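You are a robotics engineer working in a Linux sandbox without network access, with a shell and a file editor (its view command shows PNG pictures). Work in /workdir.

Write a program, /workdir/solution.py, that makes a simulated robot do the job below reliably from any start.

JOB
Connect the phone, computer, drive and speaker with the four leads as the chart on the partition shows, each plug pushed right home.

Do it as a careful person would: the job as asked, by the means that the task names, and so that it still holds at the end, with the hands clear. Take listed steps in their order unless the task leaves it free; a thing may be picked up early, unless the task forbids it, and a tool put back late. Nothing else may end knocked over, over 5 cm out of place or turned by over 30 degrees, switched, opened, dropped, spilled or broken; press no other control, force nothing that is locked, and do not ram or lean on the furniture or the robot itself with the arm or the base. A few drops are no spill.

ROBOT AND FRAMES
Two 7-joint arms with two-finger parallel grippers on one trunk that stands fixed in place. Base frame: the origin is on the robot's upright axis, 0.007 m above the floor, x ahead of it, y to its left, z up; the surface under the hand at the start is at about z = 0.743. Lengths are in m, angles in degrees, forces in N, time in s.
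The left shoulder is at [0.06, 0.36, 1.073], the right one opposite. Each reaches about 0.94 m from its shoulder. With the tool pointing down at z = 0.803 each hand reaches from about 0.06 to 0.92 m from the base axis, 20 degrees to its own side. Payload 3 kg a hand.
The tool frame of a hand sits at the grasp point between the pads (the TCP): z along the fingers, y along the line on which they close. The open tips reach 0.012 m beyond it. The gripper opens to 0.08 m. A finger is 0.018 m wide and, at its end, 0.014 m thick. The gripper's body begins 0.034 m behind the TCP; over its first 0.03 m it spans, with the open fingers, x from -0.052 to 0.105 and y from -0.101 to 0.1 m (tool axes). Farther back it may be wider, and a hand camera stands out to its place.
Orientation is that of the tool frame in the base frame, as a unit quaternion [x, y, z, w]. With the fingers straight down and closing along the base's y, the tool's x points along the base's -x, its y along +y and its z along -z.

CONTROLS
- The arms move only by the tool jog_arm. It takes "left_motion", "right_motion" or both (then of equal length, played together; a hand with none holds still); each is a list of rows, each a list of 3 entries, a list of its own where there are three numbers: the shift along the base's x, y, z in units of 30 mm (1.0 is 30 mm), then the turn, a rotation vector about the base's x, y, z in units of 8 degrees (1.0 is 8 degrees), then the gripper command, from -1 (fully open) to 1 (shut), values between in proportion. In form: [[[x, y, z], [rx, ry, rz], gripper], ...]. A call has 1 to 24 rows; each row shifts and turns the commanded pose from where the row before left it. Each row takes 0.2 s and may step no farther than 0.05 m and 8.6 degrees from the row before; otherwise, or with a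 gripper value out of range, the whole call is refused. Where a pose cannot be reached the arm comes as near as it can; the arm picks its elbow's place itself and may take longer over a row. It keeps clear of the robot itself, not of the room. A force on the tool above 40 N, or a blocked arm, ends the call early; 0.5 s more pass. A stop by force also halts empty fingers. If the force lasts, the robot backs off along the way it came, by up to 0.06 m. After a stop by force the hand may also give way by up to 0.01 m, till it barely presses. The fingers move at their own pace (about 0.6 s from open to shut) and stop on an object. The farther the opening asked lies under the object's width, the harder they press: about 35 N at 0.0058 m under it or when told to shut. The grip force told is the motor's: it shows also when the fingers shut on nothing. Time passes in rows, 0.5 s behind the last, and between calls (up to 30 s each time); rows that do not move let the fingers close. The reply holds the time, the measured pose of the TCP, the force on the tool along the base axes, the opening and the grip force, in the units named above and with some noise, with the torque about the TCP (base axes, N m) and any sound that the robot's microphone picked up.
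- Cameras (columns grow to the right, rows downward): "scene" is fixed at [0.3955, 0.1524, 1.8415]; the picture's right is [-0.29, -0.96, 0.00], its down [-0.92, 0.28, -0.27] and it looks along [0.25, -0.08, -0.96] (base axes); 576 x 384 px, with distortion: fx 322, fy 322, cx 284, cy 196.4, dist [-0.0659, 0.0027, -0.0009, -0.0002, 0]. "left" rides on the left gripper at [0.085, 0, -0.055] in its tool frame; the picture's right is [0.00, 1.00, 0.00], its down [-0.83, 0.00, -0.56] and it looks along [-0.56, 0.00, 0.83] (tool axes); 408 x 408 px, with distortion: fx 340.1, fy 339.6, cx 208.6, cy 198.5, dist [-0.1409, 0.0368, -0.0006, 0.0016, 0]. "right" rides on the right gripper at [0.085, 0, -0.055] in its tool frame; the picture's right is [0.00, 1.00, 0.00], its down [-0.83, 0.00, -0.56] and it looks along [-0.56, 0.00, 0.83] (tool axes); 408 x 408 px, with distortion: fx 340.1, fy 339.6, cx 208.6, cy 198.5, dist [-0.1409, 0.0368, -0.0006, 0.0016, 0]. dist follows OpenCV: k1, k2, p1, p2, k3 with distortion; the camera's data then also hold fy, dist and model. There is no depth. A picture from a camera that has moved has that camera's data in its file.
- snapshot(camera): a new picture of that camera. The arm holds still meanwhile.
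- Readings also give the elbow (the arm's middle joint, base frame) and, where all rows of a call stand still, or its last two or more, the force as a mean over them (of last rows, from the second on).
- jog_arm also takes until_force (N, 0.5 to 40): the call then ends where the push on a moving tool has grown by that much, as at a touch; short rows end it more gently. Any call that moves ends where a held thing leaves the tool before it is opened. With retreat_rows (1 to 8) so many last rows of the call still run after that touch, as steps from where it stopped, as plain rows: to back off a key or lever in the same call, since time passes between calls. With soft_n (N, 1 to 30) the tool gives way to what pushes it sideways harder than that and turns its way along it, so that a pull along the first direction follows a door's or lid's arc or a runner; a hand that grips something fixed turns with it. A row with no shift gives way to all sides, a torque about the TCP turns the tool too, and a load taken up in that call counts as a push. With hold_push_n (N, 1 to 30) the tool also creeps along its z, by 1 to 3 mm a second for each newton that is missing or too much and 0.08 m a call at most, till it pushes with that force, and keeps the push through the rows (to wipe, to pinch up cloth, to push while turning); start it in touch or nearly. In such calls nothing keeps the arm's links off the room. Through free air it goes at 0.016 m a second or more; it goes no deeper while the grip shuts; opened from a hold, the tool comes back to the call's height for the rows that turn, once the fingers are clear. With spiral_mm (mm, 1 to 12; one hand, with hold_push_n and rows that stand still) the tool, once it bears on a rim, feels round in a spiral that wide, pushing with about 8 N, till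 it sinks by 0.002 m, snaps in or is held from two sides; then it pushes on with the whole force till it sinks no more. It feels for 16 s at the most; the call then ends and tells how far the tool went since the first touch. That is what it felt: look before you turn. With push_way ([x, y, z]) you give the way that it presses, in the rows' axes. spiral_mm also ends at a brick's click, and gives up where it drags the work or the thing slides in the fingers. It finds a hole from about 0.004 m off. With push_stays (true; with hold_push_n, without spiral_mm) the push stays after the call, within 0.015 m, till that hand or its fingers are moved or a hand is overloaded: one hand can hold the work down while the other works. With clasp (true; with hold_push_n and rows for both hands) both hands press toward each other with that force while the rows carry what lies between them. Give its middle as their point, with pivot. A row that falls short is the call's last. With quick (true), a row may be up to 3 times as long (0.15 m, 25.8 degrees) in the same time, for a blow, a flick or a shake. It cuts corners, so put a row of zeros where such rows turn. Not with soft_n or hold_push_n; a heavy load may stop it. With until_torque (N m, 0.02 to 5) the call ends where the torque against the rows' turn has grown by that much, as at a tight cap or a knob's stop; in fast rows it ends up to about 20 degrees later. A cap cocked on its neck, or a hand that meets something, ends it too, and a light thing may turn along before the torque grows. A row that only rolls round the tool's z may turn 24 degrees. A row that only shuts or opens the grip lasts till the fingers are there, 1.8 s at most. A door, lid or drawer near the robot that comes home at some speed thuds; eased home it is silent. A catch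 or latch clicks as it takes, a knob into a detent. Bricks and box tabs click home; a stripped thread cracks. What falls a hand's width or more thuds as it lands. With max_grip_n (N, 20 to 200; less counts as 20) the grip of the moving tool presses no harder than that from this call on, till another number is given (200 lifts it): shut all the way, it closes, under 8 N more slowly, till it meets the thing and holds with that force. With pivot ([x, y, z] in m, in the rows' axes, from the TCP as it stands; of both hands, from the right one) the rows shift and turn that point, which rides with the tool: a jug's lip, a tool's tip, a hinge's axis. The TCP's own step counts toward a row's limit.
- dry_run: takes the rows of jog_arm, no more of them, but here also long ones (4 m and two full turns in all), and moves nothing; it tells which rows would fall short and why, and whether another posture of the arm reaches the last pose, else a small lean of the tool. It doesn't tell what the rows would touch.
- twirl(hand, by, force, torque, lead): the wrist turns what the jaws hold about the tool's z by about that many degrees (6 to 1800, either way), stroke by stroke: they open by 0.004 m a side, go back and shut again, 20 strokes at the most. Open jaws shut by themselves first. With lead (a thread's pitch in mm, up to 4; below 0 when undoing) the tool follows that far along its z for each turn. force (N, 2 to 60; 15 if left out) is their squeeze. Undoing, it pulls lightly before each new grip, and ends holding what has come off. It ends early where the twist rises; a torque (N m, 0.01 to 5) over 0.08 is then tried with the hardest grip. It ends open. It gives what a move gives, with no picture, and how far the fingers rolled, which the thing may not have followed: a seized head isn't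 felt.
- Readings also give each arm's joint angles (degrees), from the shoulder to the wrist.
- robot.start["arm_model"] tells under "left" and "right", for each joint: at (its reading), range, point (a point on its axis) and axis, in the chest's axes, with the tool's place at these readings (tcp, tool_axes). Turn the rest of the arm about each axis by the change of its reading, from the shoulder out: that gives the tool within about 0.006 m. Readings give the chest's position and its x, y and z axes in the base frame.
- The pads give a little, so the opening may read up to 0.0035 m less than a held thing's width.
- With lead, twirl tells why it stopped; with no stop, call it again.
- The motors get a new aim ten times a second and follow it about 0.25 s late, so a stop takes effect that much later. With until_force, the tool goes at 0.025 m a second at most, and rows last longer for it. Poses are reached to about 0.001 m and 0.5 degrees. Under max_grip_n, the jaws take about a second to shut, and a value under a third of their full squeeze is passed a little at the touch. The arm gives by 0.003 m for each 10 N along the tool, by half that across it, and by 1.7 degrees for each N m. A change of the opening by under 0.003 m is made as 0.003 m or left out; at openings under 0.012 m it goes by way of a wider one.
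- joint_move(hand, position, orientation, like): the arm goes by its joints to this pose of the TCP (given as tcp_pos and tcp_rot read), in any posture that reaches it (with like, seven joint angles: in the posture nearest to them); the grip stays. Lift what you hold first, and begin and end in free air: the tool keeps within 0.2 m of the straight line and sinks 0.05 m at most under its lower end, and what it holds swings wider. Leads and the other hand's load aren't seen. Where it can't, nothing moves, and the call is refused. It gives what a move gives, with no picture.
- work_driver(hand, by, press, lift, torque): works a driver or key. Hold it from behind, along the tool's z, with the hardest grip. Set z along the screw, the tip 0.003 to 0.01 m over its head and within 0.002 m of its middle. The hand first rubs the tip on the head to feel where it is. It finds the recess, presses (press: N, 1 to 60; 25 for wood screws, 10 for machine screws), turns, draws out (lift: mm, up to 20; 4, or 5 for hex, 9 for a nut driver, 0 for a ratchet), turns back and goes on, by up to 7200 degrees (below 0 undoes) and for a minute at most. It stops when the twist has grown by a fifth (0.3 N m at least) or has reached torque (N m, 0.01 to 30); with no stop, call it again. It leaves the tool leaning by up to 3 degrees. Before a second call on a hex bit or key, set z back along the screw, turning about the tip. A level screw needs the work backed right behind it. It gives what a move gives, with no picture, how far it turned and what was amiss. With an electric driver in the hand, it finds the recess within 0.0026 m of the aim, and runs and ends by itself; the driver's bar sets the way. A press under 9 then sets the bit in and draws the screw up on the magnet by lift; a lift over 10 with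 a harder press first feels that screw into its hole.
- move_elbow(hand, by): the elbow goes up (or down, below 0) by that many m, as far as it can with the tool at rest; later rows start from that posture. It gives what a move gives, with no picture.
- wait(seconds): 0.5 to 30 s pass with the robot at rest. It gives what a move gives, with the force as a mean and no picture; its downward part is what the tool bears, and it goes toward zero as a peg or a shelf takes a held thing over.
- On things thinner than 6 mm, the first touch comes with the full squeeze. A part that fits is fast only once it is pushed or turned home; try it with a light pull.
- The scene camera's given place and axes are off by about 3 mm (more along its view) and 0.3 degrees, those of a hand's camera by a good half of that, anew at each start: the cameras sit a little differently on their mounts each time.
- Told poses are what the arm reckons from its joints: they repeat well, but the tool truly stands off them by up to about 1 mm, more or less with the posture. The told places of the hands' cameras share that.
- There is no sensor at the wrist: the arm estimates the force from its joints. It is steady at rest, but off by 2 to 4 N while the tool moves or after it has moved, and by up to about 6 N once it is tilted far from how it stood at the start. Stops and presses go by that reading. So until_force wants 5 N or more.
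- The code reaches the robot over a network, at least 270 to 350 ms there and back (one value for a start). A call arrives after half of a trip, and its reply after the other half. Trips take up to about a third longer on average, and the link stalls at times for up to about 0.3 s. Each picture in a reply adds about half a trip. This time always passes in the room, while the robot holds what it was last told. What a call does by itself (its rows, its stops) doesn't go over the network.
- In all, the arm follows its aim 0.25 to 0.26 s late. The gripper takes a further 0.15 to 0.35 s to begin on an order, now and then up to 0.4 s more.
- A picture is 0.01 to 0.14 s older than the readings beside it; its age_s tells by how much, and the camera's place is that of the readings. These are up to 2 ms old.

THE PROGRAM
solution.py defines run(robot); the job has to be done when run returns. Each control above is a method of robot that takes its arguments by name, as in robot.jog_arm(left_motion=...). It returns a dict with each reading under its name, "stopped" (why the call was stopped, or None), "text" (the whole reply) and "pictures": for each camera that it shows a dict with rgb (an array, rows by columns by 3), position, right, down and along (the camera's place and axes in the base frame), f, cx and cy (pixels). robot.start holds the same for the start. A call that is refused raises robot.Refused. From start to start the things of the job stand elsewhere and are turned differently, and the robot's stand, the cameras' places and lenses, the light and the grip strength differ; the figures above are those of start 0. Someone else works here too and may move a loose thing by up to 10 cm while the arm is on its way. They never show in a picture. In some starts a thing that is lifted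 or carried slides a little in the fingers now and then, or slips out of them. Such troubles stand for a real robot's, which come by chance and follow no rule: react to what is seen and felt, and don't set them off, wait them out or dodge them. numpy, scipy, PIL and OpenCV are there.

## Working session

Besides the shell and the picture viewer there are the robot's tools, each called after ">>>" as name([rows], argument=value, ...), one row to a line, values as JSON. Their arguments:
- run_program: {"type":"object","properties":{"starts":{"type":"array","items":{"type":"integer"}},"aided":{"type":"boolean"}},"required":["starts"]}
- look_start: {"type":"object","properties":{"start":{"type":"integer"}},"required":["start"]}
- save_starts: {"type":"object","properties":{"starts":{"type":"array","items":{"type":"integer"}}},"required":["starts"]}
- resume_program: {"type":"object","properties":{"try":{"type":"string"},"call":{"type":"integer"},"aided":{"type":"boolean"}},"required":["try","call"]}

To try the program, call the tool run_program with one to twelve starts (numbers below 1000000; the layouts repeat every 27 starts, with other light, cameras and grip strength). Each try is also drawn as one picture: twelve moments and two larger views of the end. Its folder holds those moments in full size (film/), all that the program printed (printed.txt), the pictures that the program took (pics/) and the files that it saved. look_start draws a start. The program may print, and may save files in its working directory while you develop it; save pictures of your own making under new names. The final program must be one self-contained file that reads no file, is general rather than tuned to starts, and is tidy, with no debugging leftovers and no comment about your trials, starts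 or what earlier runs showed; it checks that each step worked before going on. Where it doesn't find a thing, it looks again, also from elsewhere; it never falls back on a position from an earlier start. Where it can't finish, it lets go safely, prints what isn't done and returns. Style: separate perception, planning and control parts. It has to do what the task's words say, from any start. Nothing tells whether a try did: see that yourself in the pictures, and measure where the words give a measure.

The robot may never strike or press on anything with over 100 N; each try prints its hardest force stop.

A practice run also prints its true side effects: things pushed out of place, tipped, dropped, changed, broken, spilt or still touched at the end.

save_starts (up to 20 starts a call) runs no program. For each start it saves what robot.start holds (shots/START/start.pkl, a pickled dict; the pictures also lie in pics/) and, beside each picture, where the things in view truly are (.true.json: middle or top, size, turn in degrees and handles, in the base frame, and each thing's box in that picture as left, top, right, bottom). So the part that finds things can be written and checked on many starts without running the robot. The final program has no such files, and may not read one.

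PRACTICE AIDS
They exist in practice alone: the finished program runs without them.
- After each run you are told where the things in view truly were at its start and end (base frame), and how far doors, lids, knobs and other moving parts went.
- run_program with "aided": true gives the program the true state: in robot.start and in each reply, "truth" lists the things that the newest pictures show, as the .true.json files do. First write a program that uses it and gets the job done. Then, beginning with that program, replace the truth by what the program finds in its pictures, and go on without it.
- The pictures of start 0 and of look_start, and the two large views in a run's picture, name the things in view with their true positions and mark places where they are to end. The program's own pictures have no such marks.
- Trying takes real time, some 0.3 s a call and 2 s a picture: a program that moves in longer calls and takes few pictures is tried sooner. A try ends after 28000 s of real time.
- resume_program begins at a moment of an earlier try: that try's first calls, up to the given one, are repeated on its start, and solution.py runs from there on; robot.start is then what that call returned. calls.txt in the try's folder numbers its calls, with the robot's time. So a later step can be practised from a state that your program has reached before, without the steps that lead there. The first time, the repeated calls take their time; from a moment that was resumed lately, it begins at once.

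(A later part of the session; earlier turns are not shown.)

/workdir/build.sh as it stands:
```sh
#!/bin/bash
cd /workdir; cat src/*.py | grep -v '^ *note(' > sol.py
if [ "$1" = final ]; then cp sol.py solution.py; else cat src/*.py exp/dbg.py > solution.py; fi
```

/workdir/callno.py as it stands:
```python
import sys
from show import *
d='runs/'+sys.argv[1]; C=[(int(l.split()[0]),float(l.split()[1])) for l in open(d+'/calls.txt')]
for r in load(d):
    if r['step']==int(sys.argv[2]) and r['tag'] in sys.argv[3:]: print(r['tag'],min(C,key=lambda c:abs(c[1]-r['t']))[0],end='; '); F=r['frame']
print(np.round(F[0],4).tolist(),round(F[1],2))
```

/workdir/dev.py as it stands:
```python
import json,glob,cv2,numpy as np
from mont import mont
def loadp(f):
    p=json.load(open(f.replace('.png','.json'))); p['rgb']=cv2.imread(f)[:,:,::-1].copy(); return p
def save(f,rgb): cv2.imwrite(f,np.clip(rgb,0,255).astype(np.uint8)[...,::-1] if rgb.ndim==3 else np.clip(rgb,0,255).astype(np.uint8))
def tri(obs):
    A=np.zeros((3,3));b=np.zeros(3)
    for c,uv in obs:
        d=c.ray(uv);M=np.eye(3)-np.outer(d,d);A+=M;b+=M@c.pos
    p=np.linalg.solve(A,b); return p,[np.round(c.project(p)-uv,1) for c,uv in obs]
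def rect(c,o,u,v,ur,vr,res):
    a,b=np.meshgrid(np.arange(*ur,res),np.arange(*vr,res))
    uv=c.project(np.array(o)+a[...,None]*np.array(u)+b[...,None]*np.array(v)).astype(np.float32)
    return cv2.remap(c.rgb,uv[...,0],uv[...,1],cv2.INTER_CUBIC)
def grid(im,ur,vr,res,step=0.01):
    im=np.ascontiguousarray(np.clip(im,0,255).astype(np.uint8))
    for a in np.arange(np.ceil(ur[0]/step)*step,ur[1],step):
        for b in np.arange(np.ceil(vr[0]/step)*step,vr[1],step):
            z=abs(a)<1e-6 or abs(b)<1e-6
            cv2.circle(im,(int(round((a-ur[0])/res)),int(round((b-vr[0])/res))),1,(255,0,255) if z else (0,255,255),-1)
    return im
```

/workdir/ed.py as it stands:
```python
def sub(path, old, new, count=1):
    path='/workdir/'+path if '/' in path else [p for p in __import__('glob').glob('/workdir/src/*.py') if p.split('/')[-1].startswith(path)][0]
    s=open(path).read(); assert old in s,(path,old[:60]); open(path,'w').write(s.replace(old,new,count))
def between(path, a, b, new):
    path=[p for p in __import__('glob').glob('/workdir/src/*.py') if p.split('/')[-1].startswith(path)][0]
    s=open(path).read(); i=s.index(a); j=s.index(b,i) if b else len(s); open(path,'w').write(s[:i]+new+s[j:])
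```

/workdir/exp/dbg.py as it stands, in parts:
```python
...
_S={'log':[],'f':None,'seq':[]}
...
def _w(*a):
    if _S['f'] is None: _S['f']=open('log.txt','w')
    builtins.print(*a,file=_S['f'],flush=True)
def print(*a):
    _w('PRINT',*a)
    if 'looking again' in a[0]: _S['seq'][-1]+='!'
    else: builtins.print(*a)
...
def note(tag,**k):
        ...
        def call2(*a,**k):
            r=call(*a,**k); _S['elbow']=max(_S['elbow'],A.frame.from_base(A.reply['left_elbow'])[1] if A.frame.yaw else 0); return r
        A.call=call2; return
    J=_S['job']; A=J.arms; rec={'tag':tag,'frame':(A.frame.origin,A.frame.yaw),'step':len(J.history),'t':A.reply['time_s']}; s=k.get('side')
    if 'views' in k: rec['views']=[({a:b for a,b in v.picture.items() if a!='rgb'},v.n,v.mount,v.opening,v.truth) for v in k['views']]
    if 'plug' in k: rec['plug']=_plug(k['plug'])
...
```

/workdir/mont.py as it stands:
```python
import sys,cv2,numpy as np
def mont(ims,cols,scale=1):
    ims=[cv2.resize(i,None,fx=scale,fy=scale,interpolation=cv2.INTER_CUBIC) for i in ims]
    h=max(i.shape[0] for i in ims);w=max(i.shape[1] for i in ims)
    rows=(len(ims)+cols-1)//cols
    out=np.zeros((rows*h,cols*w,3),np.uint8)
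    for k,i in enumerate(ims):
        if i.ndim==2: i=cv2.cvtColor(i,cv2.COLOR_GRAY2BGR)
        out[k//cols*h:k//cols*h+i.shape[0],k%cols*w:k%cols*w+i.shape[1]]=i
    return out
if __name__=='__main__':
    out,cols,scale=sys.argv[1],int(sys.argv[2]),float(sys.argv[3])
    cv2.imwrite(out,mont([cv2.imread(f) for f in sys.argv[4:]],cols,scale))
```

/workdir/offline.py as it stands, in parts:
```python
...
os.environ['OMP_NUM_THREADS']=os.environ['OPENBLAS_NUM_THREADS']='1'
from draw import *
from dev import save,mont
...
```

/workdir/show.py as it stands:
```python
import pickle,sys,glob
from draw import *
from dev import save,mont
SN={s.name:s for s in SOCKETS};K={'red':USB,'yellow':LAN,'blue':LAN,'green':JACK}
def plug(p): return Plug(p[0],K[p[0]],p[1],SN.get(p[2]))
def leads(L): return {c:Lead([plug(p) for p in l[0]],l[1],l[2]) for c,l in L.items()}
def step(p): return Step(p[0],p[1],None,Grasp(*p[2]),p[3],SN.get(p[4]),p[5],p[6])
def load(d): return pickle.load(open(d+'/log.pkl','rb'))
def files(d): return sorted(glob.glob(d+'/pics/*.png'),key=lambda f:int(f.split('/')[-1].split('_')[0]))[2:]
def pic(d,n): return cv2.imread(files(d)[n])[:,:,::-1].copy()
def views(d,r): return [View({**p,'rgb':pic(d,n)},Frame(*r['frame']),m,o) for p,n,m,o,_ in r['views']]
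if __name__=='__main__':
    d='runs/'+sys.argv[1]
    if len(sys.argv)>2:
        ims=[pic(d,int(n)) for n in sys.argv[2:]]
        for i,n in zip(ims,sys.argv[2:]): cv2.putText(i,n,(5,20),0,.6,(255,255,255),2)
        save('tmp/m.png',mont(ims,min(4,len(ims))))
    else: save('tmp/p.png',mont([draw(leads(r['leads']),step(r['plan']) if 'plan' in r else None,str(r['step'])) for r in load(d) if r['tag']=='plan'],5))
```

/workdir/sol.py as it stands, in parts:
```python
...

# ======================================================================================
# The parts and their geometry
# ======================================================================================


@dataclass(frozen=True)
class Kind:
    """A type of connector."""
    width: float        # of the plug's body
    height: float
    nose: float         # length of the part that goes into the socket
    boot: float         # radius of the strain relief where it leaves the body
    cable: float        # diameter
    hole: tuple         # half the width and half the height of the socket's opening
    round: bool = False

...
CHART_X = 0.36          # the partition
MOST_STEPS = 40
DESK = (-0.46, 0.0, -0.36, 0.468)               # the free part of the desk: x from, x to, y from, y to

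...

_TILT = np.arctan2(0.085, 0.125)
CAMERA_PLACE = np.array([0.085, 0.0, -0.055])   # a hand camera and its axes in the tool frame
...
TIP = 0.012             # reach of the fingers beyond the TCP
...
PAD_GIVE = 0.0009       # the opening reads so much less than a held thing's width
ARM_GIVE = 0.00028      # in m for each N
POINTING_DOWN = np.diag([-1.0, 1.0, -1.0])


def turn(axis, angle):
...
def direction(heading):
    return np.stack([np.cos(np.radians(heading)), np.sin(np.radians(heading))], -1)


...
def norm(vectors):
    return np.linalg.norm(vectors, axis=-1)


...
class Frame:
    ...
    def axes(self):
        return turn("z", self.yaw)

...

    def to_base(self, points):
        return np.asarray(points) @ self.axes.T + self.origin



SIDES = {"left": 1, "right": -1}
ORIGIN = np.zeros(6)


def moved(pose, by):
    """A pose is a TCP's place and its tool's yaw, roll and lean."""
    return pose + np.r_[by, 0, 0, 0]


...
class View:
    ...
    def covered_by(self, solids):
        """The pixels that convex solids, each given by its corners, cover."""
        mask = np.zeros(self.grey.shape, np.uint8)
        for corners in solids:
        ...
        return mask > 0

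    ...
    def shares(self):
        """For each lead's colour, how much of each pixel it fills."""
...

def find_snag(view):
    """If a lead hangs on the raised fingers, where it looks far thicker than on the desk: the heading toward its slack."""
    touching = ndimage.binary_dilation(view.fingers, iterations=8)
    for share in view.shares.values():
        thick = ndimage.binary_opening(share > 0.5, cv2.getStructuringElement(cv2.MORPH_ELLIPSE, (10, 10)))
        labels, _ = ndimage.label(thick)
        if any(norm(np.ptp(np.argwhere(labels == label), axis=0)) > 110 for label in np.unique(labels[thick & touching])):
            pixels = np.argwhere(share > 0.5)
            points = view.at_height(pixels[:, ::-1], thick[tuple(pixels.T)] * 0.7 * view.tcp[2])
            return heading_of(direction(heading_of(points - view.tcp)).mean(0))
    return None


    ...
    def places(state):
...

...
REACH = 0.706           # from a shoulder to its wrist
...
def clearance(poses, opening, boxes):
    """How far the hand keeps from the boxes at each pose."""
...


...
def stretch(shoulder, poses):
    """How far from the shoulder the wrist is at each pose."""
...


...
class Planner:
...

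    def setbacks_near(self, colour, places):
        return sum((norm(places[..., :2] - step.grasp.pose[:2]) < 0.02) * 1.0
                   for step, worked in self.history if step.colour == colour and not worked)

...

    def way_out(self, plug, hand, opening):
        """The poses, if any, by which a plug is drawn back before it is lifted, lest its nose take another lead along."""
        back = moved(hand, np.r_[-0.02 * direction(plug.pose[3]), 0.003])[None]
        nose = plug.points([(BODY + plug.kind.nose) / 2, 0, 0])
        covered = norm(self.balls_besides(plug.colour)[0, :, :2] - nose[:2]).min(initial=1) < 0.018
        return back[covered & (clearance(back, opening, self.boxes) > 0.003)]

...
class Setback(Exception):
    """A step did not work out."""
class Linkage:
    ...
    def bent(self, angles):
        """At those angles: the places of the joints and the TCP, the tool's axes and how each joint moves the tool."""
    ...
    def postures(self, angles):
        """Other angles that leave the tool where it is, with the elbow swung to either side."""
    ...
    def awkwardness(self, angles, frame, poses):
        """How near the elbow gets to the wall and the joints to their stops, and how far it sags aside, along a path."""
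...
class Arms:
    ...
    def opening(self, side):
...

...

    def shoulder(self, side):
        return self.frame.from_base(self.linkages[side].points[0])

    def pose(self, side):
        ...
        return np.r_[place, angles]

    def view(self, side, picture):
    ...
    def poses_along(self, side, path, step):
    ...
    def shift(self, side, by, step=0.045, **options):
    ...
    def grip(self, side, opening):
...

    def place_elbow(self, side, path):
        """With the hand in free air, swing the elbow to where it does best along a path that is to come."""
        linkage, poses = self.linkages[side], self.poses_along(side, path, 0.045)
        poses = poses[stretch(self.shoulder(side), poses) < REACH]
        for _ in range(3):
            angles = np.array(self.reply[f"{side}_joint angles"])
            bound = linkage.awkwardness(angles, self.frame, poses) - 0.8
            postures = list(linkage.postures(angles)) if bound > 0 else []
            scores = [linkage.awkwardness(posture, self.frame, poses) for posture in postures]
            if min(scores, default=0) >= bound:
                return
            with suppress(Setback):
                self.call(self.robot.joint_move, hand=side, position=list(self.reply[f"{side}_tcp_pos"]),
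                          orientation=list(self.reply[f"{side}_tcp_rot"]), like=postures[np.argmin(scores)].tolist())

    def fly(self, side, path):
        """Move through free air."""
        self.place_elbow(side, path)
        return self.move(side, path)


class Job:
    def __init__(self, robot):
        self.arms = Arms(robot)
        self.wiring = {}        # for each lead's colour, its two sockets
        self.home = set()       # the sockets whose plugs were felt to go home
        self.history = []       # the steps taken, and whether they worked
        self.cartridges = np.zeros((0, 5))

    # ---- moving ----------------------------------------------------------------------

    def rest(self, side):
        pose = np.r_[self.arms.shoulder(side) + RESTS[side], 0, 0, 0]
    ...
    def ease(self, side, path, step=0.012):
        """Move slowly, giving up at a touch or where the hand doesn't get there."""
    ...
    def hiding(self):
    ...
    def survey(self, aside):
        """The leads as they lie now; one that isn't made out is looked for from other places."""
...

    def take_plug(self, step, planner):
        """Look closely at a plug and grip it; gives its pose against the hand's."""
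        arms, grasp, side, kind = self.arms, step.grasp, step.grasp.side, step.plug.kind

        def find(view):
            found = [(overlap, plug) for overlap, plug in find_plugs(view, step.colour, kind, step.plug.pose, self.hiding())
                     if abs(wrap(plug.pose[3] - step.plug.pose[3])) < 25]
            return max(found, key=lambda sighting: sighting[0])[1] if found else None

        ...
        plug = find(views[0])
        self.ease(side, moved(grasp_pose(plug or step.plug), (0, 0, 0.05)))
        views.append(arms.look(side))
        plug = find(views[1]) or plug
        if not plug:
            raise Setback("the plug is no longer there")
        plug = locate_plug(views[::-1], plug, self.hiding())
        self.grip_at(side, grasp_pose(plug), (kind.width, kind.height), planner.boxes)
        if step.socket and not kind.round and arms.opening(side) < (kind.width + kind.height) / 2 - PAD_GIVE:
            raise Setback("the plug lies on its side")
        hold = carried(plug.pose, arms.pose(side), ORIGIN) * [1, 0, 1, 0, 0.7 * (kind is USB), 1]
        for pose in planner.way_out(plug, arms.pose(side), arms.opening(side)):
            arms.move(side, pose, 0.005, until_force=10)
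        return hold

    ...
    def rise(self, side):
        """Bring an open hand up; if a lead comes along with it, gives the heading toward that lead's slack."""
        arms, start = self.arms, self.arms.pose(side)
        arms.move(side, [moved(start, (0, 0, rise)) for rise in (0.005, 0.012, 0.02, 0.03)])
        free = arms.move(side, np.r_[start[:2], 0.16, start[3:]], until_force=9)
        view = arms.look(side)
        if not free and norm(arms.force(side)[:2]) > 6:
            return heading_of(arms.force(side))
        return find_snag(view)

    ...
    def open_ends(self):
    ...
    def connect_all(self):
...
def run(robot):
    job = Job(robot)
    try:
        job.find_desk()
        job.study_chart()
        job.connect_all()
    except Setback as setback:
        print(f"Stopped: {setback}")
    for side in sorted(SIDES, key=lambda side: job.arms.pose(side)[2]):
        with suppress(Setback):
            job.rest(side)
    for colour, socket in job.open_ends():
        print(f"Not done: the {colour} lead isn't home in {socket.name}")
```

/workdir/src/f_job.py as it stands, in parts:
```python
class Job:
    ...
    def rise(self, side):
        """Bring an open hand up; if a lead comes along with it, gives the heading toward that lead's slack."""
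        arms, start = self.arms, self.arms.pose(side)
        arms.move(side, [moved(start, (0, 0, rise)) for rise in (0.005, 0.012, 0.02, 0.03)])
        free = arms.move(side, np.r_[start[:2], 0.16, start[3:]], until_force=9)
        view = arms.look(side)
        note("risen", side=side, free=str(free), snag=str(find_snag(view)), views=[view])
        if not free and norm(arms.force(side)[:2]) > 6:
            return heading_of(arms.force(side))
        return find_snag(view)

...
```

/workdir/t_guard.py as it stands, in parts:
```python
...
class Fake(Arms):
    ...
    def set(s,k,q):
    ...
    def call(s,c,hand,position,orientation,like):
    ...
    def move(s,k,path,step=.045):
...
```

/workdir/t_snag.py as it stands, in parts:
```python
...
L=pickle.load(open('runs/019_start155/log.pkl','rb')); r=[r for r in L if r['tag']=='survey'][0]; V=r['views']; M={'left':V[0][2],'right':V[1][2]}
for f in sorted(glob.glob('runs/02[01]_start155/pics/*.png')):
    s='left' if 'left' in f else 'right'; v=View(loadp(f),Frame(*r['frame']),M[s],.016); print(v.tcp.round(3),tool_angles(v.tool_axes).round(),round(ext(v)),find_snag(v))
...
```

View /workdir/tmp/m.png

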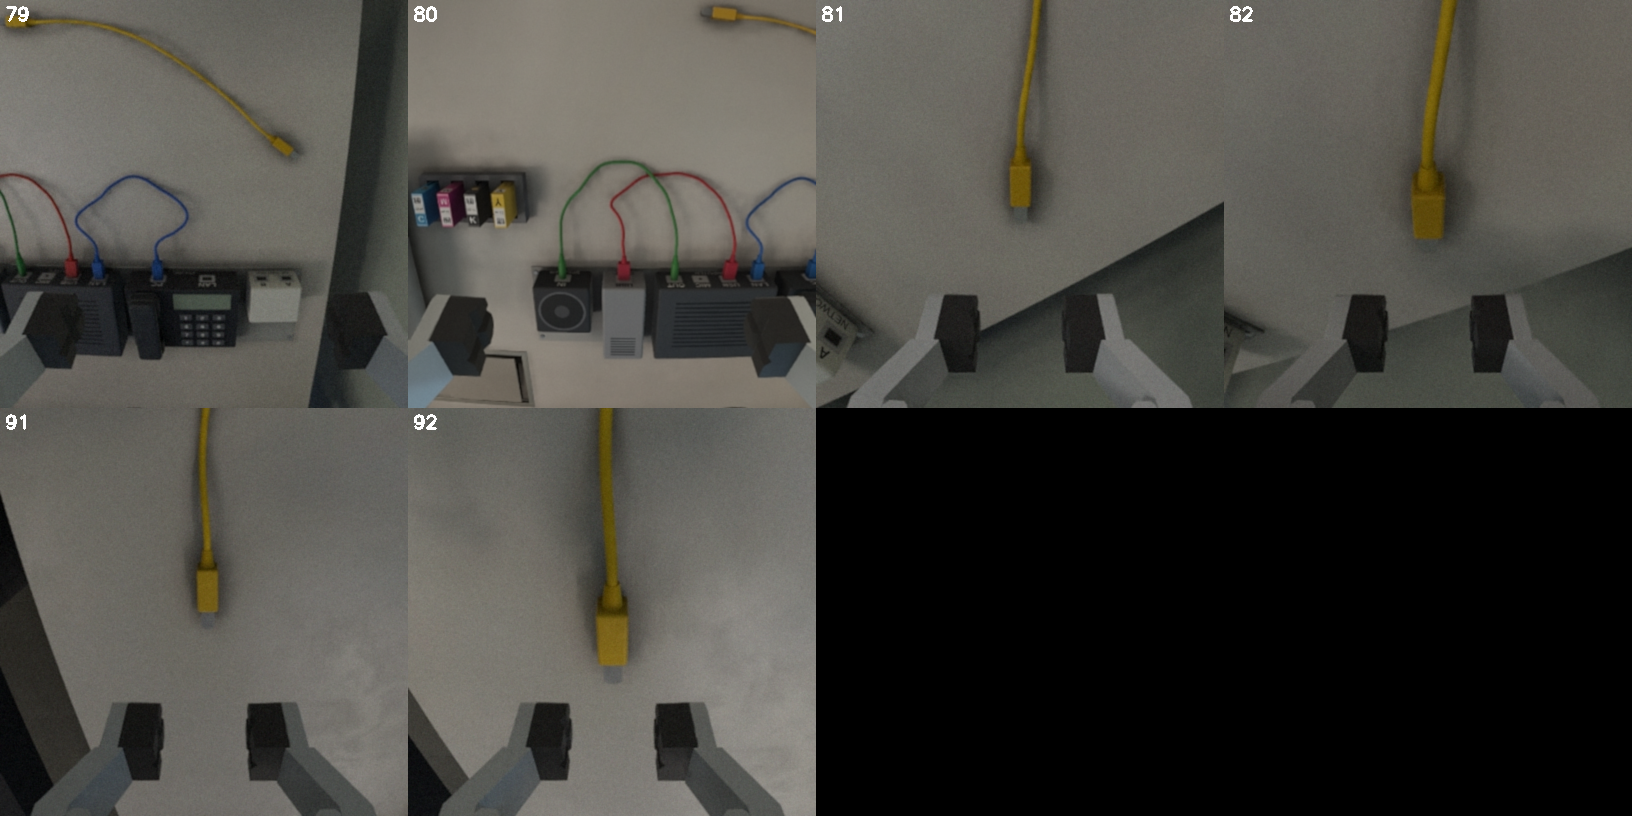

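```bash
cd /workdir && python3 - <<'E'
from ed import *
sub('f','''        if step.socket and not kind.round and arms.opening(side) < (kind.width + kind.height) / 2 - PAD_GIVE:
            raise Setback("the plug lies on its side")
''','''        if not kind.round and arms.opening(side) < (kind.width + kind.height) / 2 - PAD_GIVE:
            self.tip_over(side, kind, planner.way_to_tip(plug, arms.pose(side)))
            raise Setback("the plug lay on its side")
''')
sub('f','''    def take_plug(''','''    def tip_over(self, side, kind, way):
        """Push a plug that stands on its narrow side between the fingers over onto its face."""
        start = self.arms.pose(side)
        self.arms.grip(side, kind.height + 0.014)
        self.ease(side, [np.r_[start[:2] + ahead * way, TIP + kind.width + rise, start[3], 0, 0]
                         for ahead, rise in ((0, -0.006), (0.006, -0.006), (0.018, 0.002), (0.026, 0.002))], 0.002)

    def take_plug(''')
sub('d2','''    def way_out(''','''    def way_to_tip(self, plug, hand):
        """To which side a plug is tipped over: where there is room, at first toward the bulge of its lead."""
        ways, line = direction(hand[3] + np.array([90, -90])), self.leads[plug.colour].line[:, :2]
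        bulge = (line.mean(0) - line[[0, -1]].mean(0)) * (-1) ** (self.setbacks_near(plug.colour, hand, 1) // 2)
        room = clearance(np.array([moved(hand, np.r_[0.026 * way, 0.012]) for way in ways]), 0.026, self.boxes)
        return ways[np.argmax((ways @ bulge > 0) + 2 * (room > 0.002))]

    def way_out(''')
sub('d2','''    def setbacks_near(self, colour, places):
        return sum((norm(places[..., :2] - step.grasp.pose[:2]) < 0.02) * 1.0''','''    def setbacks_near(self, colour, places, within=0.02):
        return sum((norm(places[..., :2] - step.grasp.pose[:2]) < within) * 1.0''')
E
cat > exp/b3.py <<'E'
global MOST_STEPS; MOST_STEPS=5
J.home={p.socket for l in J.survey(0).values() for p in l.plugs if p.socket}
try: J.connect_all()
except Setback as e: print('Stopped',e)
E
python3 mkres.py 028_start203 exp/b3.py; python3 callno.py 028_start203 15 plan
```

```text
plan 381; [0.7387, 0.028, 0.7555] 2.25
```

>>> resume_program(try="028_start203", call=381, aided=true)

```text
start 203: the program ran to its end; ended at 1090 s after 91 calls; force stops 0; side effects: none; picture: runs/029_start203/film.png
truly, at the start (base frame, m): yellow lead middle [0.47, 0.214, 0.758]; yellow plug middle [0.526, 0.386, 0.761], turned -34.0 degrees; yellow plug middle [0.533, 0.068, 0.761], turned -111.0 degrees; green lead middle [0.623, 0.082, 0.758]; green plug middle [0.575, 0.262, 0.76], turned -4.0 degrees; green plug middle [0.626, -0.1, 0.76], turned 162.0 degrees; blue lead middle [0.639, 0.239, 0.76]; blue plug middle [0.64, 0.412, 0.761], turned 13.0 degrees; blue plug middle [0.692, 0.081, 0.762], turned -143.0 degrees; red lead middle [0.661, 0.071, 0.76]; red plug middle [0.627, 0.256, 0.76], turned -2.0 degrees; red plug middle [0.717, -0.107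, 0.76], turned -154.0 degrees; ink cartridge middle [0.634, -0.203, 0.788], turned -88.0 degrees; ink cartridge middle [0.632, -0.239, 0.788], turned 92.0 degrees; ink cartridge middle [0.636, -0.274, 0.788], turned -88.0 degrees; cartridge holder middle [0.634, -0.256, 0.764], turned -88.0 degrees
truly, at the end (base frame, m): yellow lead middle [0.61, 0.339, 0.768]; green lead middle [0.63, -0.055, 0.769]; green plug middle [0.727, 0.028, 0.782], turned -87.0 degrees; green plug middle [0.732, -0.131, 0.782], turned -88.0 degrees; blue lead middle [0.635, 0.198, 0.77]; blue plug middle [0.718, 0.234, 0.783], turned -88.0 degrees; blue plug middle [0.721, 0.148, 0.782], turned -87.0 degrees; red lead middle [0.632, 0.017, 0.77]; red plug middle [0.72, 0.108, 0.782], turned -92.0 degrees; red plug middle [0.726, -0.044, 0.783], turned -87.0 degrees; ink cartridge middle [0.634, -0.203, 0.788], turned -88.0 degrees; ink cartridge middle [0.632, -0.239, 0.788], turned 92.0 degrees; ink cartridge middle [0.636, -0.274, 0.788], turned -88.0 degrees; cartridge holder middle [0.634, -0.256, 0.764], turned -88.0 degrees; ink cartridge middle [0.635, -0.309, 0.788], turned 92.0 degrees
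> Y! Y Y real 150 cpu 18 elbow 0.40
```

```bash
cd /workdir && grep -v "tuck\|inspect\|socket\|push" runs/029_start203/log.txt | sed "s/'//g" | cut -c1-130; grep risen runs/028_*/log.txt | grep -v "'True', 'snag': 'None'" | cut -c1-42
```

```text
#0 t=897 [3, 4] left yellow15 -> network B grasp [-190.  373.   13.   55.    0.   10.] risk 0.00 cost 2.12
  located [5, 6] [-187.1  376.8    6.    54.9    0.    -0. ] ERR [ 2.5  0.7 -1.5] 90.2 tilt 84
  down [ 0.5 -0.   0.1] True J [ 14.  26. -17. 143.  -9.   6.  66.] elbow 0.32
PRINT yellow lead: the plug lay on its side; looking again
  at [-210.7  389.4   28.    54.6    0.3    0.3] [-0.6 -1.8  0.8] 0.0257 None [-4.8, 20.6, -1.2, 144.4, 0.0, 15.1, 50.9]
  risen [7] {free: True, snag: None} [-0.6 -1.1 -0.2]  False
#1 t=945 [8, 9] left yellow15 -> network B grasp [-212.  386.   13.   52.    0.   10.] risk 0.00 cost 2.13
  located [10, 11] [-209.2  389.5    6.    51.2    0.    -0. ] ERR [-0.4  0.7  0.5] -1.5 tilt 90
  down [ 0.5 -0.4  0.1] True J [ 10.  24. -16. 146. -20.   4.  69.] elbow 0.34
  hold [12] [  1.7  -7.9 -10. ] seen [ 2.4  0.8 -9.   0.4 -8.5] 0.95 w 0.0133 ERR [ 0.4 -0.   0.7] 0.4 tilt 93
  probe  {depth: 7.6, off: [0.0, 0.0], lean: 10.0, at: [0.5, -0.8]} [-1.   0.5 -0.8]  True
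  eased 0.0 [-3.4  0.  -4.1] snap 
  risen [13] {free: True, snag: None} [-0.9 -1.7  0.2] {snap} False
#2 t=1009 [14, 15] left yellow15 -> phone LAN grasp [-306.  145.   13. -115.    0.   10.] risk 0.00 cost 1.23
  located [16, 17] [-308.   142.2    6.  -114.4    0.    -0. ] ERR [ 0.5 -0.   0.5] 0.8 tilt 90
  down [ 1.1 -0.1  0.1] True J [ -2.  23.  26. 151.   4.   9. -94.] elbow 0.32
  hold [18] [  2.   -8.  -10.2] seen [  2.1   0.3  -8.3   0.4 -10. ] 0.96 w 0.0133 ERR [ 0.8 -0.1  0.9] 0.1 tilt 92
  probe  {depth: 8.4, off: [0.0, 0.0], lean: 10.2, at: [-0.3, -0.7]} [-0.  -0.8 -0.4]  True
  eased 0.0 [-4.7 -1.  -4.3] snap 
  risen [19] {free: True, snag: None} [-0.5 -1.1 -0.4] {snap} False
runs/028_start206/log.txt:  risen [25] {'f
runs/028_start208/log.txt:  risen [43] {'f
runs/028_start208/log.txt:  risen [44] {'f
runs/028_start209/log.txt:  risen [17] {'f
runs/028_start209/log.txt:  risen [18] {'f
runs/028_start210/log.txt:  risen [7] {'fr
runs/028_start210/log.txt:  risen [8] {'fr
```

```bash
cd /workdir && cat > pick.py <<'E'
import sys,glob
from dev import *
ims=[]
for a in sys.argv[1:]:
    r,ns=a.split(':'); d=sorted(glob.glob(f'runs/*{r}'))[0 if '_' in r else -1]
    P=[p for p in sorted(glob.glob(d+'/pics/*.png'),key=lambda f:int(f.split('/')[-1].split('_')[0])) if not p.split('/')[-1].startswith('000')]
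    for n in ns.split(','): im=cv2.resize(loadp(P[int(n)-1])['rgb'],(280,280),interpolation=cv2.INTER_AREA); cv2.putText(im,f'{r[-3:]}:{n}',(3,15),0,.5,(255,255,255),1); ims.append(im)
save('tmp/m.png',mont(ims,4))
E
python3 pick.py 206:25,26 208:43,44,45,42 209:17,18,19 210:7,8,9; for r in 202 213; do grep -i "stopped\|force" runs/028_start$r/log.txt | cut -c1-200; done; grep -n tuck runs/028_start207/log.txt | grep left | sed "s/'//g" | cut -c1-220
```

```text
35:  tuck  {was: [ 23.6  -3.4 -14.5 111.5   1.5  86.3   9.9], ask: [  6.4  -3.3   2.2 111.5   2.3  86.3   9.2], now: [8.1, -3.3, 0.6, 111.5, 2.3, 86.4, 9.2], gain: left 2.0 0.0}
92:  tuck  {was: [ -3.4   0.2  24.9 148.8  13.1  35.2  54.7], ask: [ 39.    0.2 -17.5 148.8  13.3  35.2  54.5], now: [-3.4, 0.2, 24.9, 148.8, 13.1, 35.1, 54.7], gain: left 12.1 0.3}
93:  tuck  {was: [ -3.4   0.2  24.9 148.8  13.1  35.1  54.7], ask: [ 39.    0.2 -17.5 148.8  13.3  35.1  54.5], now: [-3.4, 0.2, 24.9, 148.8, 13.1, 35.1, 54.7], gain: left 12.1 0.3}
94:  tuck  {was: [ -3.4   0.2  24.9 148.8  13.1  35.1  54.7], ask: [ 39.    0.2 -17.5 148.8  13.3  35.1  54.5], now: [-3.4, 0.2, 24.9, 148.9, 13.1, 35.1, 54.7], gain: left 12.1 0.3}
104:  tuck  {was: [-28.5  29.2  30.8 109.3 -24.1  37.2  16.3], ask: [ -1.3  25.3   1.9 110.2  -1.9  34.5   2.1], now: [-1.6, 25.3, 2.2, 110.1, -1.7, 34.8, 1.6], gain: left 7.7 0.0}
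122:  tuck  {was: [25.4 48.1 -4.1 66.5  8.1 76.4 20.4], ask: [20.1 48.1  4.2 66.6  1.9 76.1 23.2], now: [21.2, 48.0, 2.5, 66.8, 3.1, 76.0, 22.7], gain: left 1.1 0.0}
```

View /workdir/tmp/m.png

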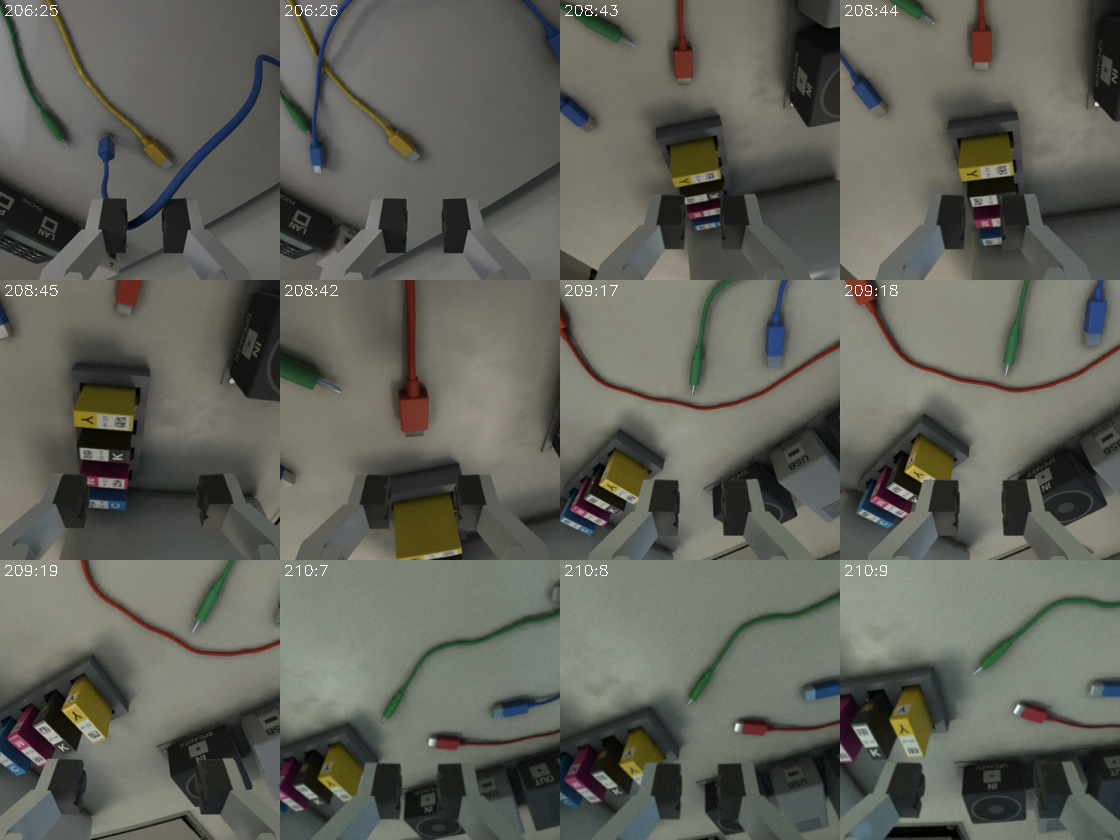

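```bash
cd /workdir && grep -hv "s jog_arm$\|s snapshot$\|s joint_move$" runs/028_start202/calls.txt runs/028_start213/calls.txt | head; grep -h "push" runs/028_start202/log.txt runs/028_start213/log.txt | awk '{gsub(/[\[\]]/," "); if ($3<-30) print}' ; python3 - <<'E'
import pickle,glob,numpy as np,re
R=[]
for d in glob.glob('/workdir/runs/02[789]_*/log.pkl'):
    for r in pickle.load(open(d,'rb')):
        if r['tag']=='tuck':
            w,a,n=(np.array(re.findall(r'-?[\d.]+',r[k]),float) for k in('was','ask','now')); R.append((abs(w[1]),abs(a-n).max(),abs(a-w).max()))
R=np.array(sorted(R)); print(len(R)); print(R[R[:,1]>6].round(1).tolist())
E
```

```text
132
[[0.0, 17.0, 17.0], [0.0, 17.0, 17.0], [0.1, 17.0, 17.0], [0.2, 42.4, 42.4], [0.2, 42.4, 42.4], [0.2, 42.4, 42.4], [0.7, 25.5, 25.5], [0.7, 25.5, 25.5], [0.7, 25.5, 25.5], [0.9, 8.5, 8.5], [0.9, 8.5, 8.5], [0.9, 8.5, 8.5], [0.9, 25.6, 25.6], [0.9, 25.6, 25.6], [1.0, 11.0, 51.1], [1.0, 25.6, 25.6], [1.0, 25.6, 25.6], [1.0, 25.6, 25.6], [1.0, 28.1, 51.1], [1.5, 25.6, 25.6], [1.5, 25.6, 25.6], [1.5, 25.6, 25.6], [1.6, 17.1, 17.1], [1.6, 17.1, 17.1], [1.6, 17.1, 17.1], [2.2, 7.4, 51.3], [2.2, 15.3, 51.0], [2.2, 17.1, 17.1], [2.2, 17.1, 17.1], [2.2, 17.1, 17.1], [2.2, 20.5, 42.8], [2.3, 17.0, 17.0], [2.3, 17.0, 17.0], [2.3, 17.0, 17.0], [2.3, 17.0, 17.0], [2.3, 17.0, 17.0], [2.3, 17.0, 17.0], [2.5, 6.6, 25.7], [4.2, 7.3, 50.9], [4.3, 9.8, 50.9], [5.2, 8.9, 50.9]]
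```

```bash
cd /workdir && python3 - <<'E'
from ed import *
between('e','    def place_elbow(','    def fly(','''    def better_posture(self, side, path):
        """The joint angles, with the tool where it is, from which the arm would do clearly better along a path."""
        linkage, poses = self.linkages[side], self.poses_along(side, path, 0.045)
        poses = poses[stretch(self.shoulder(side), poses) < REACH]
        best, bound = None, linkage.awkwardness(self.angles(side), self.frame, poses) - 0.8
        for posture in linkage.postures(self.angles(side)) if bound > 0 else ():
            score = linkage.awkwardness(posture, self.frame, poses)
            if score < bound:
                best, bound = posture, score
        return best

    def place_elbow(self, side, path):
        """With the hand in free air, swing the elbow to where it does best along a path that is to come."""
        start = self.pose(side)
        for _ in range(4):
            angles, posture = self.angles(side), self.better_posture(side, np.vstack([start, path]))
            if posture is None:
                break
            if abs(angles[1]) < 5:      # with two of the shoulder's axes in line, no other posture is found
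                way = np.linalg.pinv(self.linkages[side].bent(angles)[2])[1, :3] @ self.frame.axes
                self.shift(side, way / (way @ way) * np.radians(-8 - angles[1]))
                continue
            with suppress(Setback):
                self.call(self.robot.joint_move, hand=side, position=list(self.reply[f"{side}_tcp_pos"]),
                          orientation=list(self.reply[f"{side}_tcp_rot"]), like=posture.tolist())
            note("tuck", was=str(angles), ask=str(posture), now=str(self.reply[f"{side}_joint angles"]), gain=side)
        if norm((self.pose(side) - start)[:3]) > 0.01:
            self.move(side, start)

''')
sub('e','''    def shoulder(self''','''    def angles(self, side):
        return np.array(self.reply[f"{side}_joint angles"])

    def shoulder(self''')
sub('c','def find_snag(view):','def find_snag(view, behind):')
sub('c','''    touching = ndimage.binary_dilation(view.fingers, iterations=8)
    for share in view.shares.values():
        thick = ndimage.binary_opening(share > 0.5,''','''    touching = ndimage.binary_dilation(view.fingers, iterations=8)
    hidden = ndimage.binary_dilation(view.covered_by(behind), iterations=8)
    for lead in ((share > 0.5) & ~hidden for share in view.shares.values()):
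        thick = ndimage.binary_opening(lead,''')
sub('c','pixels = np.argwhere(share > 0.5)','pixels = np.argwhere(lead)')
sub('f','return find_snag(view)','return find_snag(view, self.hiding())')
sub('f','str(find_snag(view))','str(find_snag(view, self.hiding()))')
sub('exp/dbg.py',"if A.frame.yaw else 0); return r","""if A.frame.yaw else 0)
            t=A.reply['stopped']; key=t and re.sub(r'left|right|[^a-z ]','',t)[:60]
            if t and ('until_force' not in k or key not in _S.setdefault('keys',set())): _S.setdefault('keys',set()).add(key); _w('  STOP',k.get('until_force'),t[:200])
            return r""")
E
./build.sh; python3 t_guard.py | cut -c1-90 | tail -4; sed -i 's/^from draw import \*/from draw import */' offline.py; grep -h "eased\|probe" runs/028_start202/log.txt runs/028_start213/log.txt | sed "s/'//g" | cut -c1-110 | head -0;  grep -h "^#\|down" runs/028_start213/log.txt | cut -c1-120
```

```text
152 0.404 11 {'left': 5, 'right': 3} 1.7s []
153 0.370 14 {'left': 2, 'right': 8} 1.9s []
154 0.380 40 {'left': 9, 'right': 9} 4.1s []
155 0.383 17 {'left': 2, 'right': 2} 1.4s []
#0 t=18 [4, 5] left green0 -> [-171.    8.   12.  -47.    0.    0.] grasp [-185. -134.   12. -122.    0.    0.] risk 0.0
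  down [ 0.8  0.  -0.1] True J [ 24.  48.  23.  99. -27.  39. -63.] elbow 0.18
#1 t=71 [9, 10] left red0 -> [-232. -156.   12.  -24.   -0.    0.] grasp [-48. -63.  15.  51.  -7.   0.] risk 0.23 cost 
  down [ 0.5 -0.1 -0.1] True J [32. 51.  2. 88.  0. 34. 80.] elbow 0.16
#2 t=126 [14, 15] left blue15 -> phone PC grasp [-86. 386.  15.  56.  -4.  10.] risk 0.03 cost 9.85
  down [0.  0.3 0.2] True J [  7.  35. -10. 124.   1.  12.  52.] elbow 0.31
#3 t=188 [20, 21] left blue15 -> [-124.   60.   12.  -41.    0.    0.] grasp [-124.  -20.   12.  -41.    0.    0.] risk 
  down [ 1.1 -0.8 -0.1] True J [ 19.  43.  15. 105. -18.  34.   1.] elbow 0.21
#4 t=238 [25, 26] right red15 -> computer USB grasp [-48. 116.  18.  79. -10.  10.] risk 0.30 cost 7.37
  down [-0.3  0.4 -0. ] True J [ 20.  65.  28.  70. -40.  39. -19.] elbow -0.25
#5 t=301 [31, 32] left blue15 -> computer LAN grasp [-139.   55.   13.  -32.    0.   10.] risk 0.05 cost 6.43
  down [ 0.6 -0.1  0.1] True J [ 15.  36.  11. 123. -19.  13.   7.] elbow 0.24
#6 t=366 [37, 38] left green15 -> [-181.  388.   12.   31.    0.    0.] grasp [-166.  358.   12.   66.    0.    0.] risk
  down [-0.1 -0.1 -0.1] True J [  2.  27.  -4. 134.   6.  19.  57.] elbow 0.32
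#7 t=411 [42, 43] left red15 -> drive USB grasp [-254. -177.   13. -126.    0.   10.] risk 0.00 cost 5.50
  down [ 0.2  0.5 -0.2] True J [ 19.  48.  33. 106. -26.  33. -65.] elbow 0.19
#8 t=486 [48, 49] left yellow15 -> network B grasp [-286.  350.   13.  100.    0.   10.] risk 0.07 cost 6.07
  down [0.1 0.3 0. ] True J [ 32.  20. -29. 156.  -2.   8. 103.] elbow 0.26
#9 t=553 [54, 55] left yellow15 -> phone LAN grasp [-227.   73.   15. -101.    4.   10.] risk 0.20 cost 3.72
  down [-0.1 -0.7 -0.1] True J [  3.  29.  23. 139. -13.   9. -68.] elbow 0.28
#10 t=620 [60, 61] left green15 -> computer OUT grasp [-181.  396.   13.   53.    0.   10.] risk 0.00 cost 2.75
  down [-0.1  0.8  0. ] True J [ 11.  27. -16. 140.  -3.   6.  50.] elbow 0.30
#11 t=693 [66, 67] left green15 -> speaker IN grasp [-250.  -50.   13.  -75.    0.   10.] risk 0.00 cost 1.18
  down [-0.1 -0.1  0.1] True J [ 25.  33.  15. 130.  -9.  11. -31.] elbow 0.20
```

```bash
cd /workdir && for r in 202 213; do grep -h "probe\|push" runs/028_start$r/log.txt | sed "s/'//g; s/, off.*at://; s/  */ /g; s/push//; s/True//" | tr -d '\n' | sed 's/probe/\n/g' | cut -c1-230; done
```

```text
 
 {depth: 7.7 [-0.1, -0.1]} [ 0. 1. -1.]   7.5 [-14.8 0.8 1.5]   7.0 [-16.5 1.5 1.9]   6.5 [-18.6 0.4 1.7]   4.2 [-15.9 1.3 -1.4]   2.5 [-16.7 0.9 -1. ] snap  
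 {depth: 9.5 [0.1, 0.3]} [-1.8 0.2 -0.4]   4.5 [-11.8 -0.8 2.1]   2.8 [-13.2 -1. 1.5]   2.1 [-14.6 -0.4 -0.4] snap  
 {depth: 13.3 [-0.5, 0.0]} [ 4.9 2.7 -2.9]   2.2 [-10.1 1.4 1.6] snap  
 {depth: 3.3 [0.1, 0.0]} [ 1.6 -0.9 -0.6]   7.6 [-12.8 -1.5 1.1]   6.2 [-14.9 -0.5 1.6]   4.7 [-16. -1.8 0.5]   4.6 [-18. -3. -0.9]   2.5 [-17.8 -2. -0.7] snap  
 {depth: 1.0 [0.3, 0.4]} [-0.2 -0.5 -0.6]  
 {depth: 2.8 [-0.3, -1.2]} [ 0.1 -0.1 -0.5]   7.1 [-10.6 0.4 0.4]   5.8 [-12.6 1.2 -0.2]   5.8 [-17.6 0.7 0.9]   2.6 [-13.3 3.6 -0.5] snap  
 {depth: 7.7 [0.1, 0.4]} [-3.5 1.3 -0.6]   7.3 [-15.1 1.3 1. ]   7.2 [-16. -0.5 1. ]   7.2 [-22.4 -0.3 2.3]   7.1 [-21.7 -0.4 0.5]   7.0 [-24.7 0.4 1.7]   6.9 [-27.1 -0.4 0.6]   6.6 [-28.9 -0.1 -0.4]   6.3 [-29.5 -0.2 0.1]   2.6 [
 {depth: 10.2 [0.3, -0.2]} [-0.5 1.5 0.6]   2.8 [-11.6 1.8 3.4] snap  
 {depth: 8.4 [0.3, 0.1]} [-0.8 0.7 -0.6]   5.6 [-13.8 1.8 1.7]   5.0 [-13. 0.9 -0.1]   2.9 [-13.1 0.5 -0.7] snap 
 
 {depth: 9.0 [-0.2, -0.6]} [ 0.7 -0.9 -1.7]   3.4 [-8.1 -0.1 -0.5]   1.6 [-7.9 -0.3 -0.5] snap  
 {depth: 3.7 [0.5, 0.4]} [-1.1 -0.3 -1.2]   7.2 [-10.4 3.6 -0.8]   6.3 [-15.2 1.4 0.2]   5.0 [-15.9 1.6 0.3]   3.5 [-15.2 4.2 -1.7]   1.9 [-19.5 1.2 0.6] snap  
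 {depth: 8.2 [0.1, -0.4]} [ 0.6 -0.1 -1.3]   5.2 [-9.7 -0.6 0.1]   3.2 [-9.6 -1.2 0.9] snap  
 {depth: 1.0 [-0.6, 0.2]} [ 1.7 -0.3 -0.7]  
 {depth: 4.1 [0.6, -1.0]} [ 4.3 -0.2 -1.3]   5.6 [-7.8 -0.4 -2.2]   5.4 [-12.5 -0.4 0.4]   3.3 [-11.2 -1.6 -0.4]   1.6 [-12.2 -2.1 -1. ] snap  
 {depth: 9.5 [-0.3, -0.3]} [ 2.4 -1.6 0. ]   2.8 [-6.8 -0.7 1.7]   2.7 [-10.6 0.1 0.8]   1.0 [-14.1 0.8 2.1] snap  
 {depth: 8.6 [0.4, -0.3]} [ 2.5 0.5 -0.7]   5.3 [-10.8 0.5 -0.8]   2.8 [-9.1 1. -1.2] snap  
 {depth: 11.0 [0.3, -0.0]} [ 2.8 -1.1 -0.8]   2.7 [-8. 1.6 2.1] snap  
 {depth: 9.8 [0.0, -0.6]} [ 1.7 -0.6 -0.5]   5.9 [-10.4 -0.7 -0.1]   4.2 [-9.1 -2.2 -1.6]   1.8 [-11. -1.9 0.2] snap 
```

```bash
cd /workdir && python3 - <<'E'
from ed import *
sub('a','''    def to_base(self, points):
        return np.asarray(points) @ self.axes.T + self.origin



SIDES = {"left": 1, "right": -1}
ORIGIN = np.zeros(6)
''','''    def to_base(self, points):
        return np.asarray(points) @ self.axes.T + self.origin
''')
sub('a','MOST_STEPS = 40\n','')
sub('a','_TILT = np.arctan2','SIDES = {"left": 1, "right": -1}\n_TILT = np.arctan2')
sub('a','POINTING_DOWN = np.diag([-1.0, 1.0, -1.0])\n','POINTING_DOWN = np.diag([-1.0, 1.0, -1.0])\nORIGIN = np.zeros(6)    # a pose is a place with a yaw, a roll and a lean\n')
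sub('a','''    """A pose is a TCP's place and its tool's yaw, roll and lean."""\n''','')
sub('f','''

class Job:
''','''

# ======================================================================================
# The job
# ======================================================================================

MOST_STEPS = 48
PROBES = 0.0018 * np.array([(0, 0), (0, 1), (0, -1), (1, 0), (-1, 0), (0, 2), (0, -2), (0, 3), (0, -3)])    # in y, z
PUSHES = (13, 17, 20, 23, 25, 27, 29, 30, 31, 32, 32, 32)       # in N


class Job:
    """Looks, plans one step, takes it and looks again, till all plugs are home."""

''')
s=open('src/e_arms.py').read()
s='\n'.join(l for l in s.split('\n') if not l.startswith(('PROBES','PUSHES')))
open('src/e_arms.py','w').write(s.replace('====\n\n\nRESTS','====\n\nRESTS'))
sub('f','''    for colour, socket in job.open_ends():
        print(f"Not''','''    if not job.wiring:
        print("Not done: no lead is connected")
    for colour, socket in job.open_ends():
        print(f"Not''')
E
./build.sh; awk 'length>120{print FILENAME":"FNR": "$0}' sol.py | cut -c1-175; python3 - <<'E'
import ast,re
s=open('/workdir/sol.py').read(); t=ast.parse(s)
names=set()
for n in ast.walk(t):
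    if isinstance(n,(ast.FunctionDef,ast.ClassDef)): names.add(n.name)
    if isinstance(n,ast.alias): names.add(n.asname or n.name)
for n in t.body:
    if isinstance(n,ast.Assign): names|={x.id for x in n.targets}
print('unused',[n for n in names if len(re.findall(r'\b'+n+r'\b',s))<2])
for f in ast.walk(t):
    if isinstance(f,ast.FunctionDef):
        st={x.id for x in ast.walk(f) if isinstance(x,ast.Name) and isinstance(x.ctx,ast.Store)}|{a.arg for a in f.args.args}; ld={x.id for x in ast.walk(f) if isinstance(x,ast.Name) and isinstance(x.ctx,ast.Load)}
        if st-ld-{'_','self'}: print(f.name,st-ld-{'_','self'})
E
```

```text
sol.py:477:     grid = plane_grid((CHART_X, 0, 0), (0, -1, 0), (0, 0, -1), np.arange(-0.45, 0.45, 0.001), np.arange(-0.27, -0.02, 0.001))
sol.py:484:         labels, _ = ndimage.label(ndimage.binary_opening(ndimage.binary_dilation(ink, np.ones((1, 3))), np.ones((22, 1))))
sol.py:485:         upright = [(rows, columns) for rows, columns in ndimage.find_objects(labels) if columns.stop - columns.start < 16]
sol.py:734:     return np.array(list(product((-BODY / 2, BODY / 2 + 0.001), (-kind.width / 2, kind.width / 2), (-0.006, kind.height / 2)))
sol.py:735:                     + list(product((BODY / 2 + kind.nose + 0.001,), (-kind.hole[0], kind.hole[0]), (-0.005, kind.hole[1]))))
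sol.py:761:     """If a lead hangs on the raised fingers, where it looks far thicker than on the desk: the heading toward its slack."""
sol.py:767:         if any(norm(np.ptp(np.argwhere(labels == label), axis=0)) > 110 for label in np.unique(labels[thick & touching])):
sol.py:917:     """The pose of a hand that holds a plug so, with its nose at the socket's mouth and as level as there is room for."""
sol.py:959:         self.boxes = np.vstack([FIXTURES, cartridges, *([-BODY - BOOT, 0, s.y - 0.009, s.y + 0.009, 0.034] for s in seated)])
sol.py:1018:             poses = standing(place[:2] + choices[:, :1] * direction(heading), choices[:, 1:] + [heading, 0, 0], width + gap)
sol.py:1039:         level, rolled = (standing(places, np.c_[yaws, roll * np.sin(np.radians(yaws)), np.full(len(yaws), LEAN)], opening)
sol.py:1081:                 + 3 * ramp(y.min(1), DESK[2] + 0.1, DESK[2]) + 0.8 * ramp(box_distance(outcomes, self.cartridges), 0.02, 0))
sol.py:1104:             grasps = [] if plug.socket else [g for g in self.grasps(colour, link, yaw) if g.side in self.sides_for(socket)]
sol.py:1110:                 cost = 1 + grasp.risk + self.upset(colour, link, motions, outcomes) + self.work_left(colour, outcomes, plug)
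sol.py:1163:         room = np.minimum(finger_room(poses, opening, self.balls_besides(colour)), clearance(poses, opening, self.boxes))
sol.py:1177:         """The poses, if any, by which a plug is drawn back before it is lifted, lest its nose take another lead along."""
sol.py:1247:         """How near the elbow gets to the wall and the joints to their stops, and how far it sags aside, along a path."""
sol.py:1254:                                        abs((elbow - shoulder)[:2] @ direction(heading_of(wrist - shoulder) + 90)) / 0.1])
sol.py:1465:                 seated = [seated_plug(views, colour, socket) or last and socket in self.home and Plug.seated(colour, socket)
sol.py:1523:             found = [(overlap, plug) for overlap, plug in find_plugs(view, step.colour, kind, step.plug.pose, self.hiding())
sol.py:1613:         held, overlap = fit_plug([view], replace(step.plug, pose=carried(hold, ORIGIN, hand)), (0.002, 0.001, 0.002, 0, 5, 6))
sol.py:1617:         place, match = locate_socket(view, socket, 0.004, view.fingers | view.covered_by([held.points(plug_hull(socket.kind))]))
sol.py:1621:         as_taken, as_seen = ([moved(hand_at_mouth(socket, way), (0, y + (aside - squint) * (match > 0.6), z)) for y, z in PROBES]
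sol.py:1741:         return [(colour, socket) for colour, sockets in self.wiring.items() for socket in sockets if socket not in self.home]
unused ['run']
```

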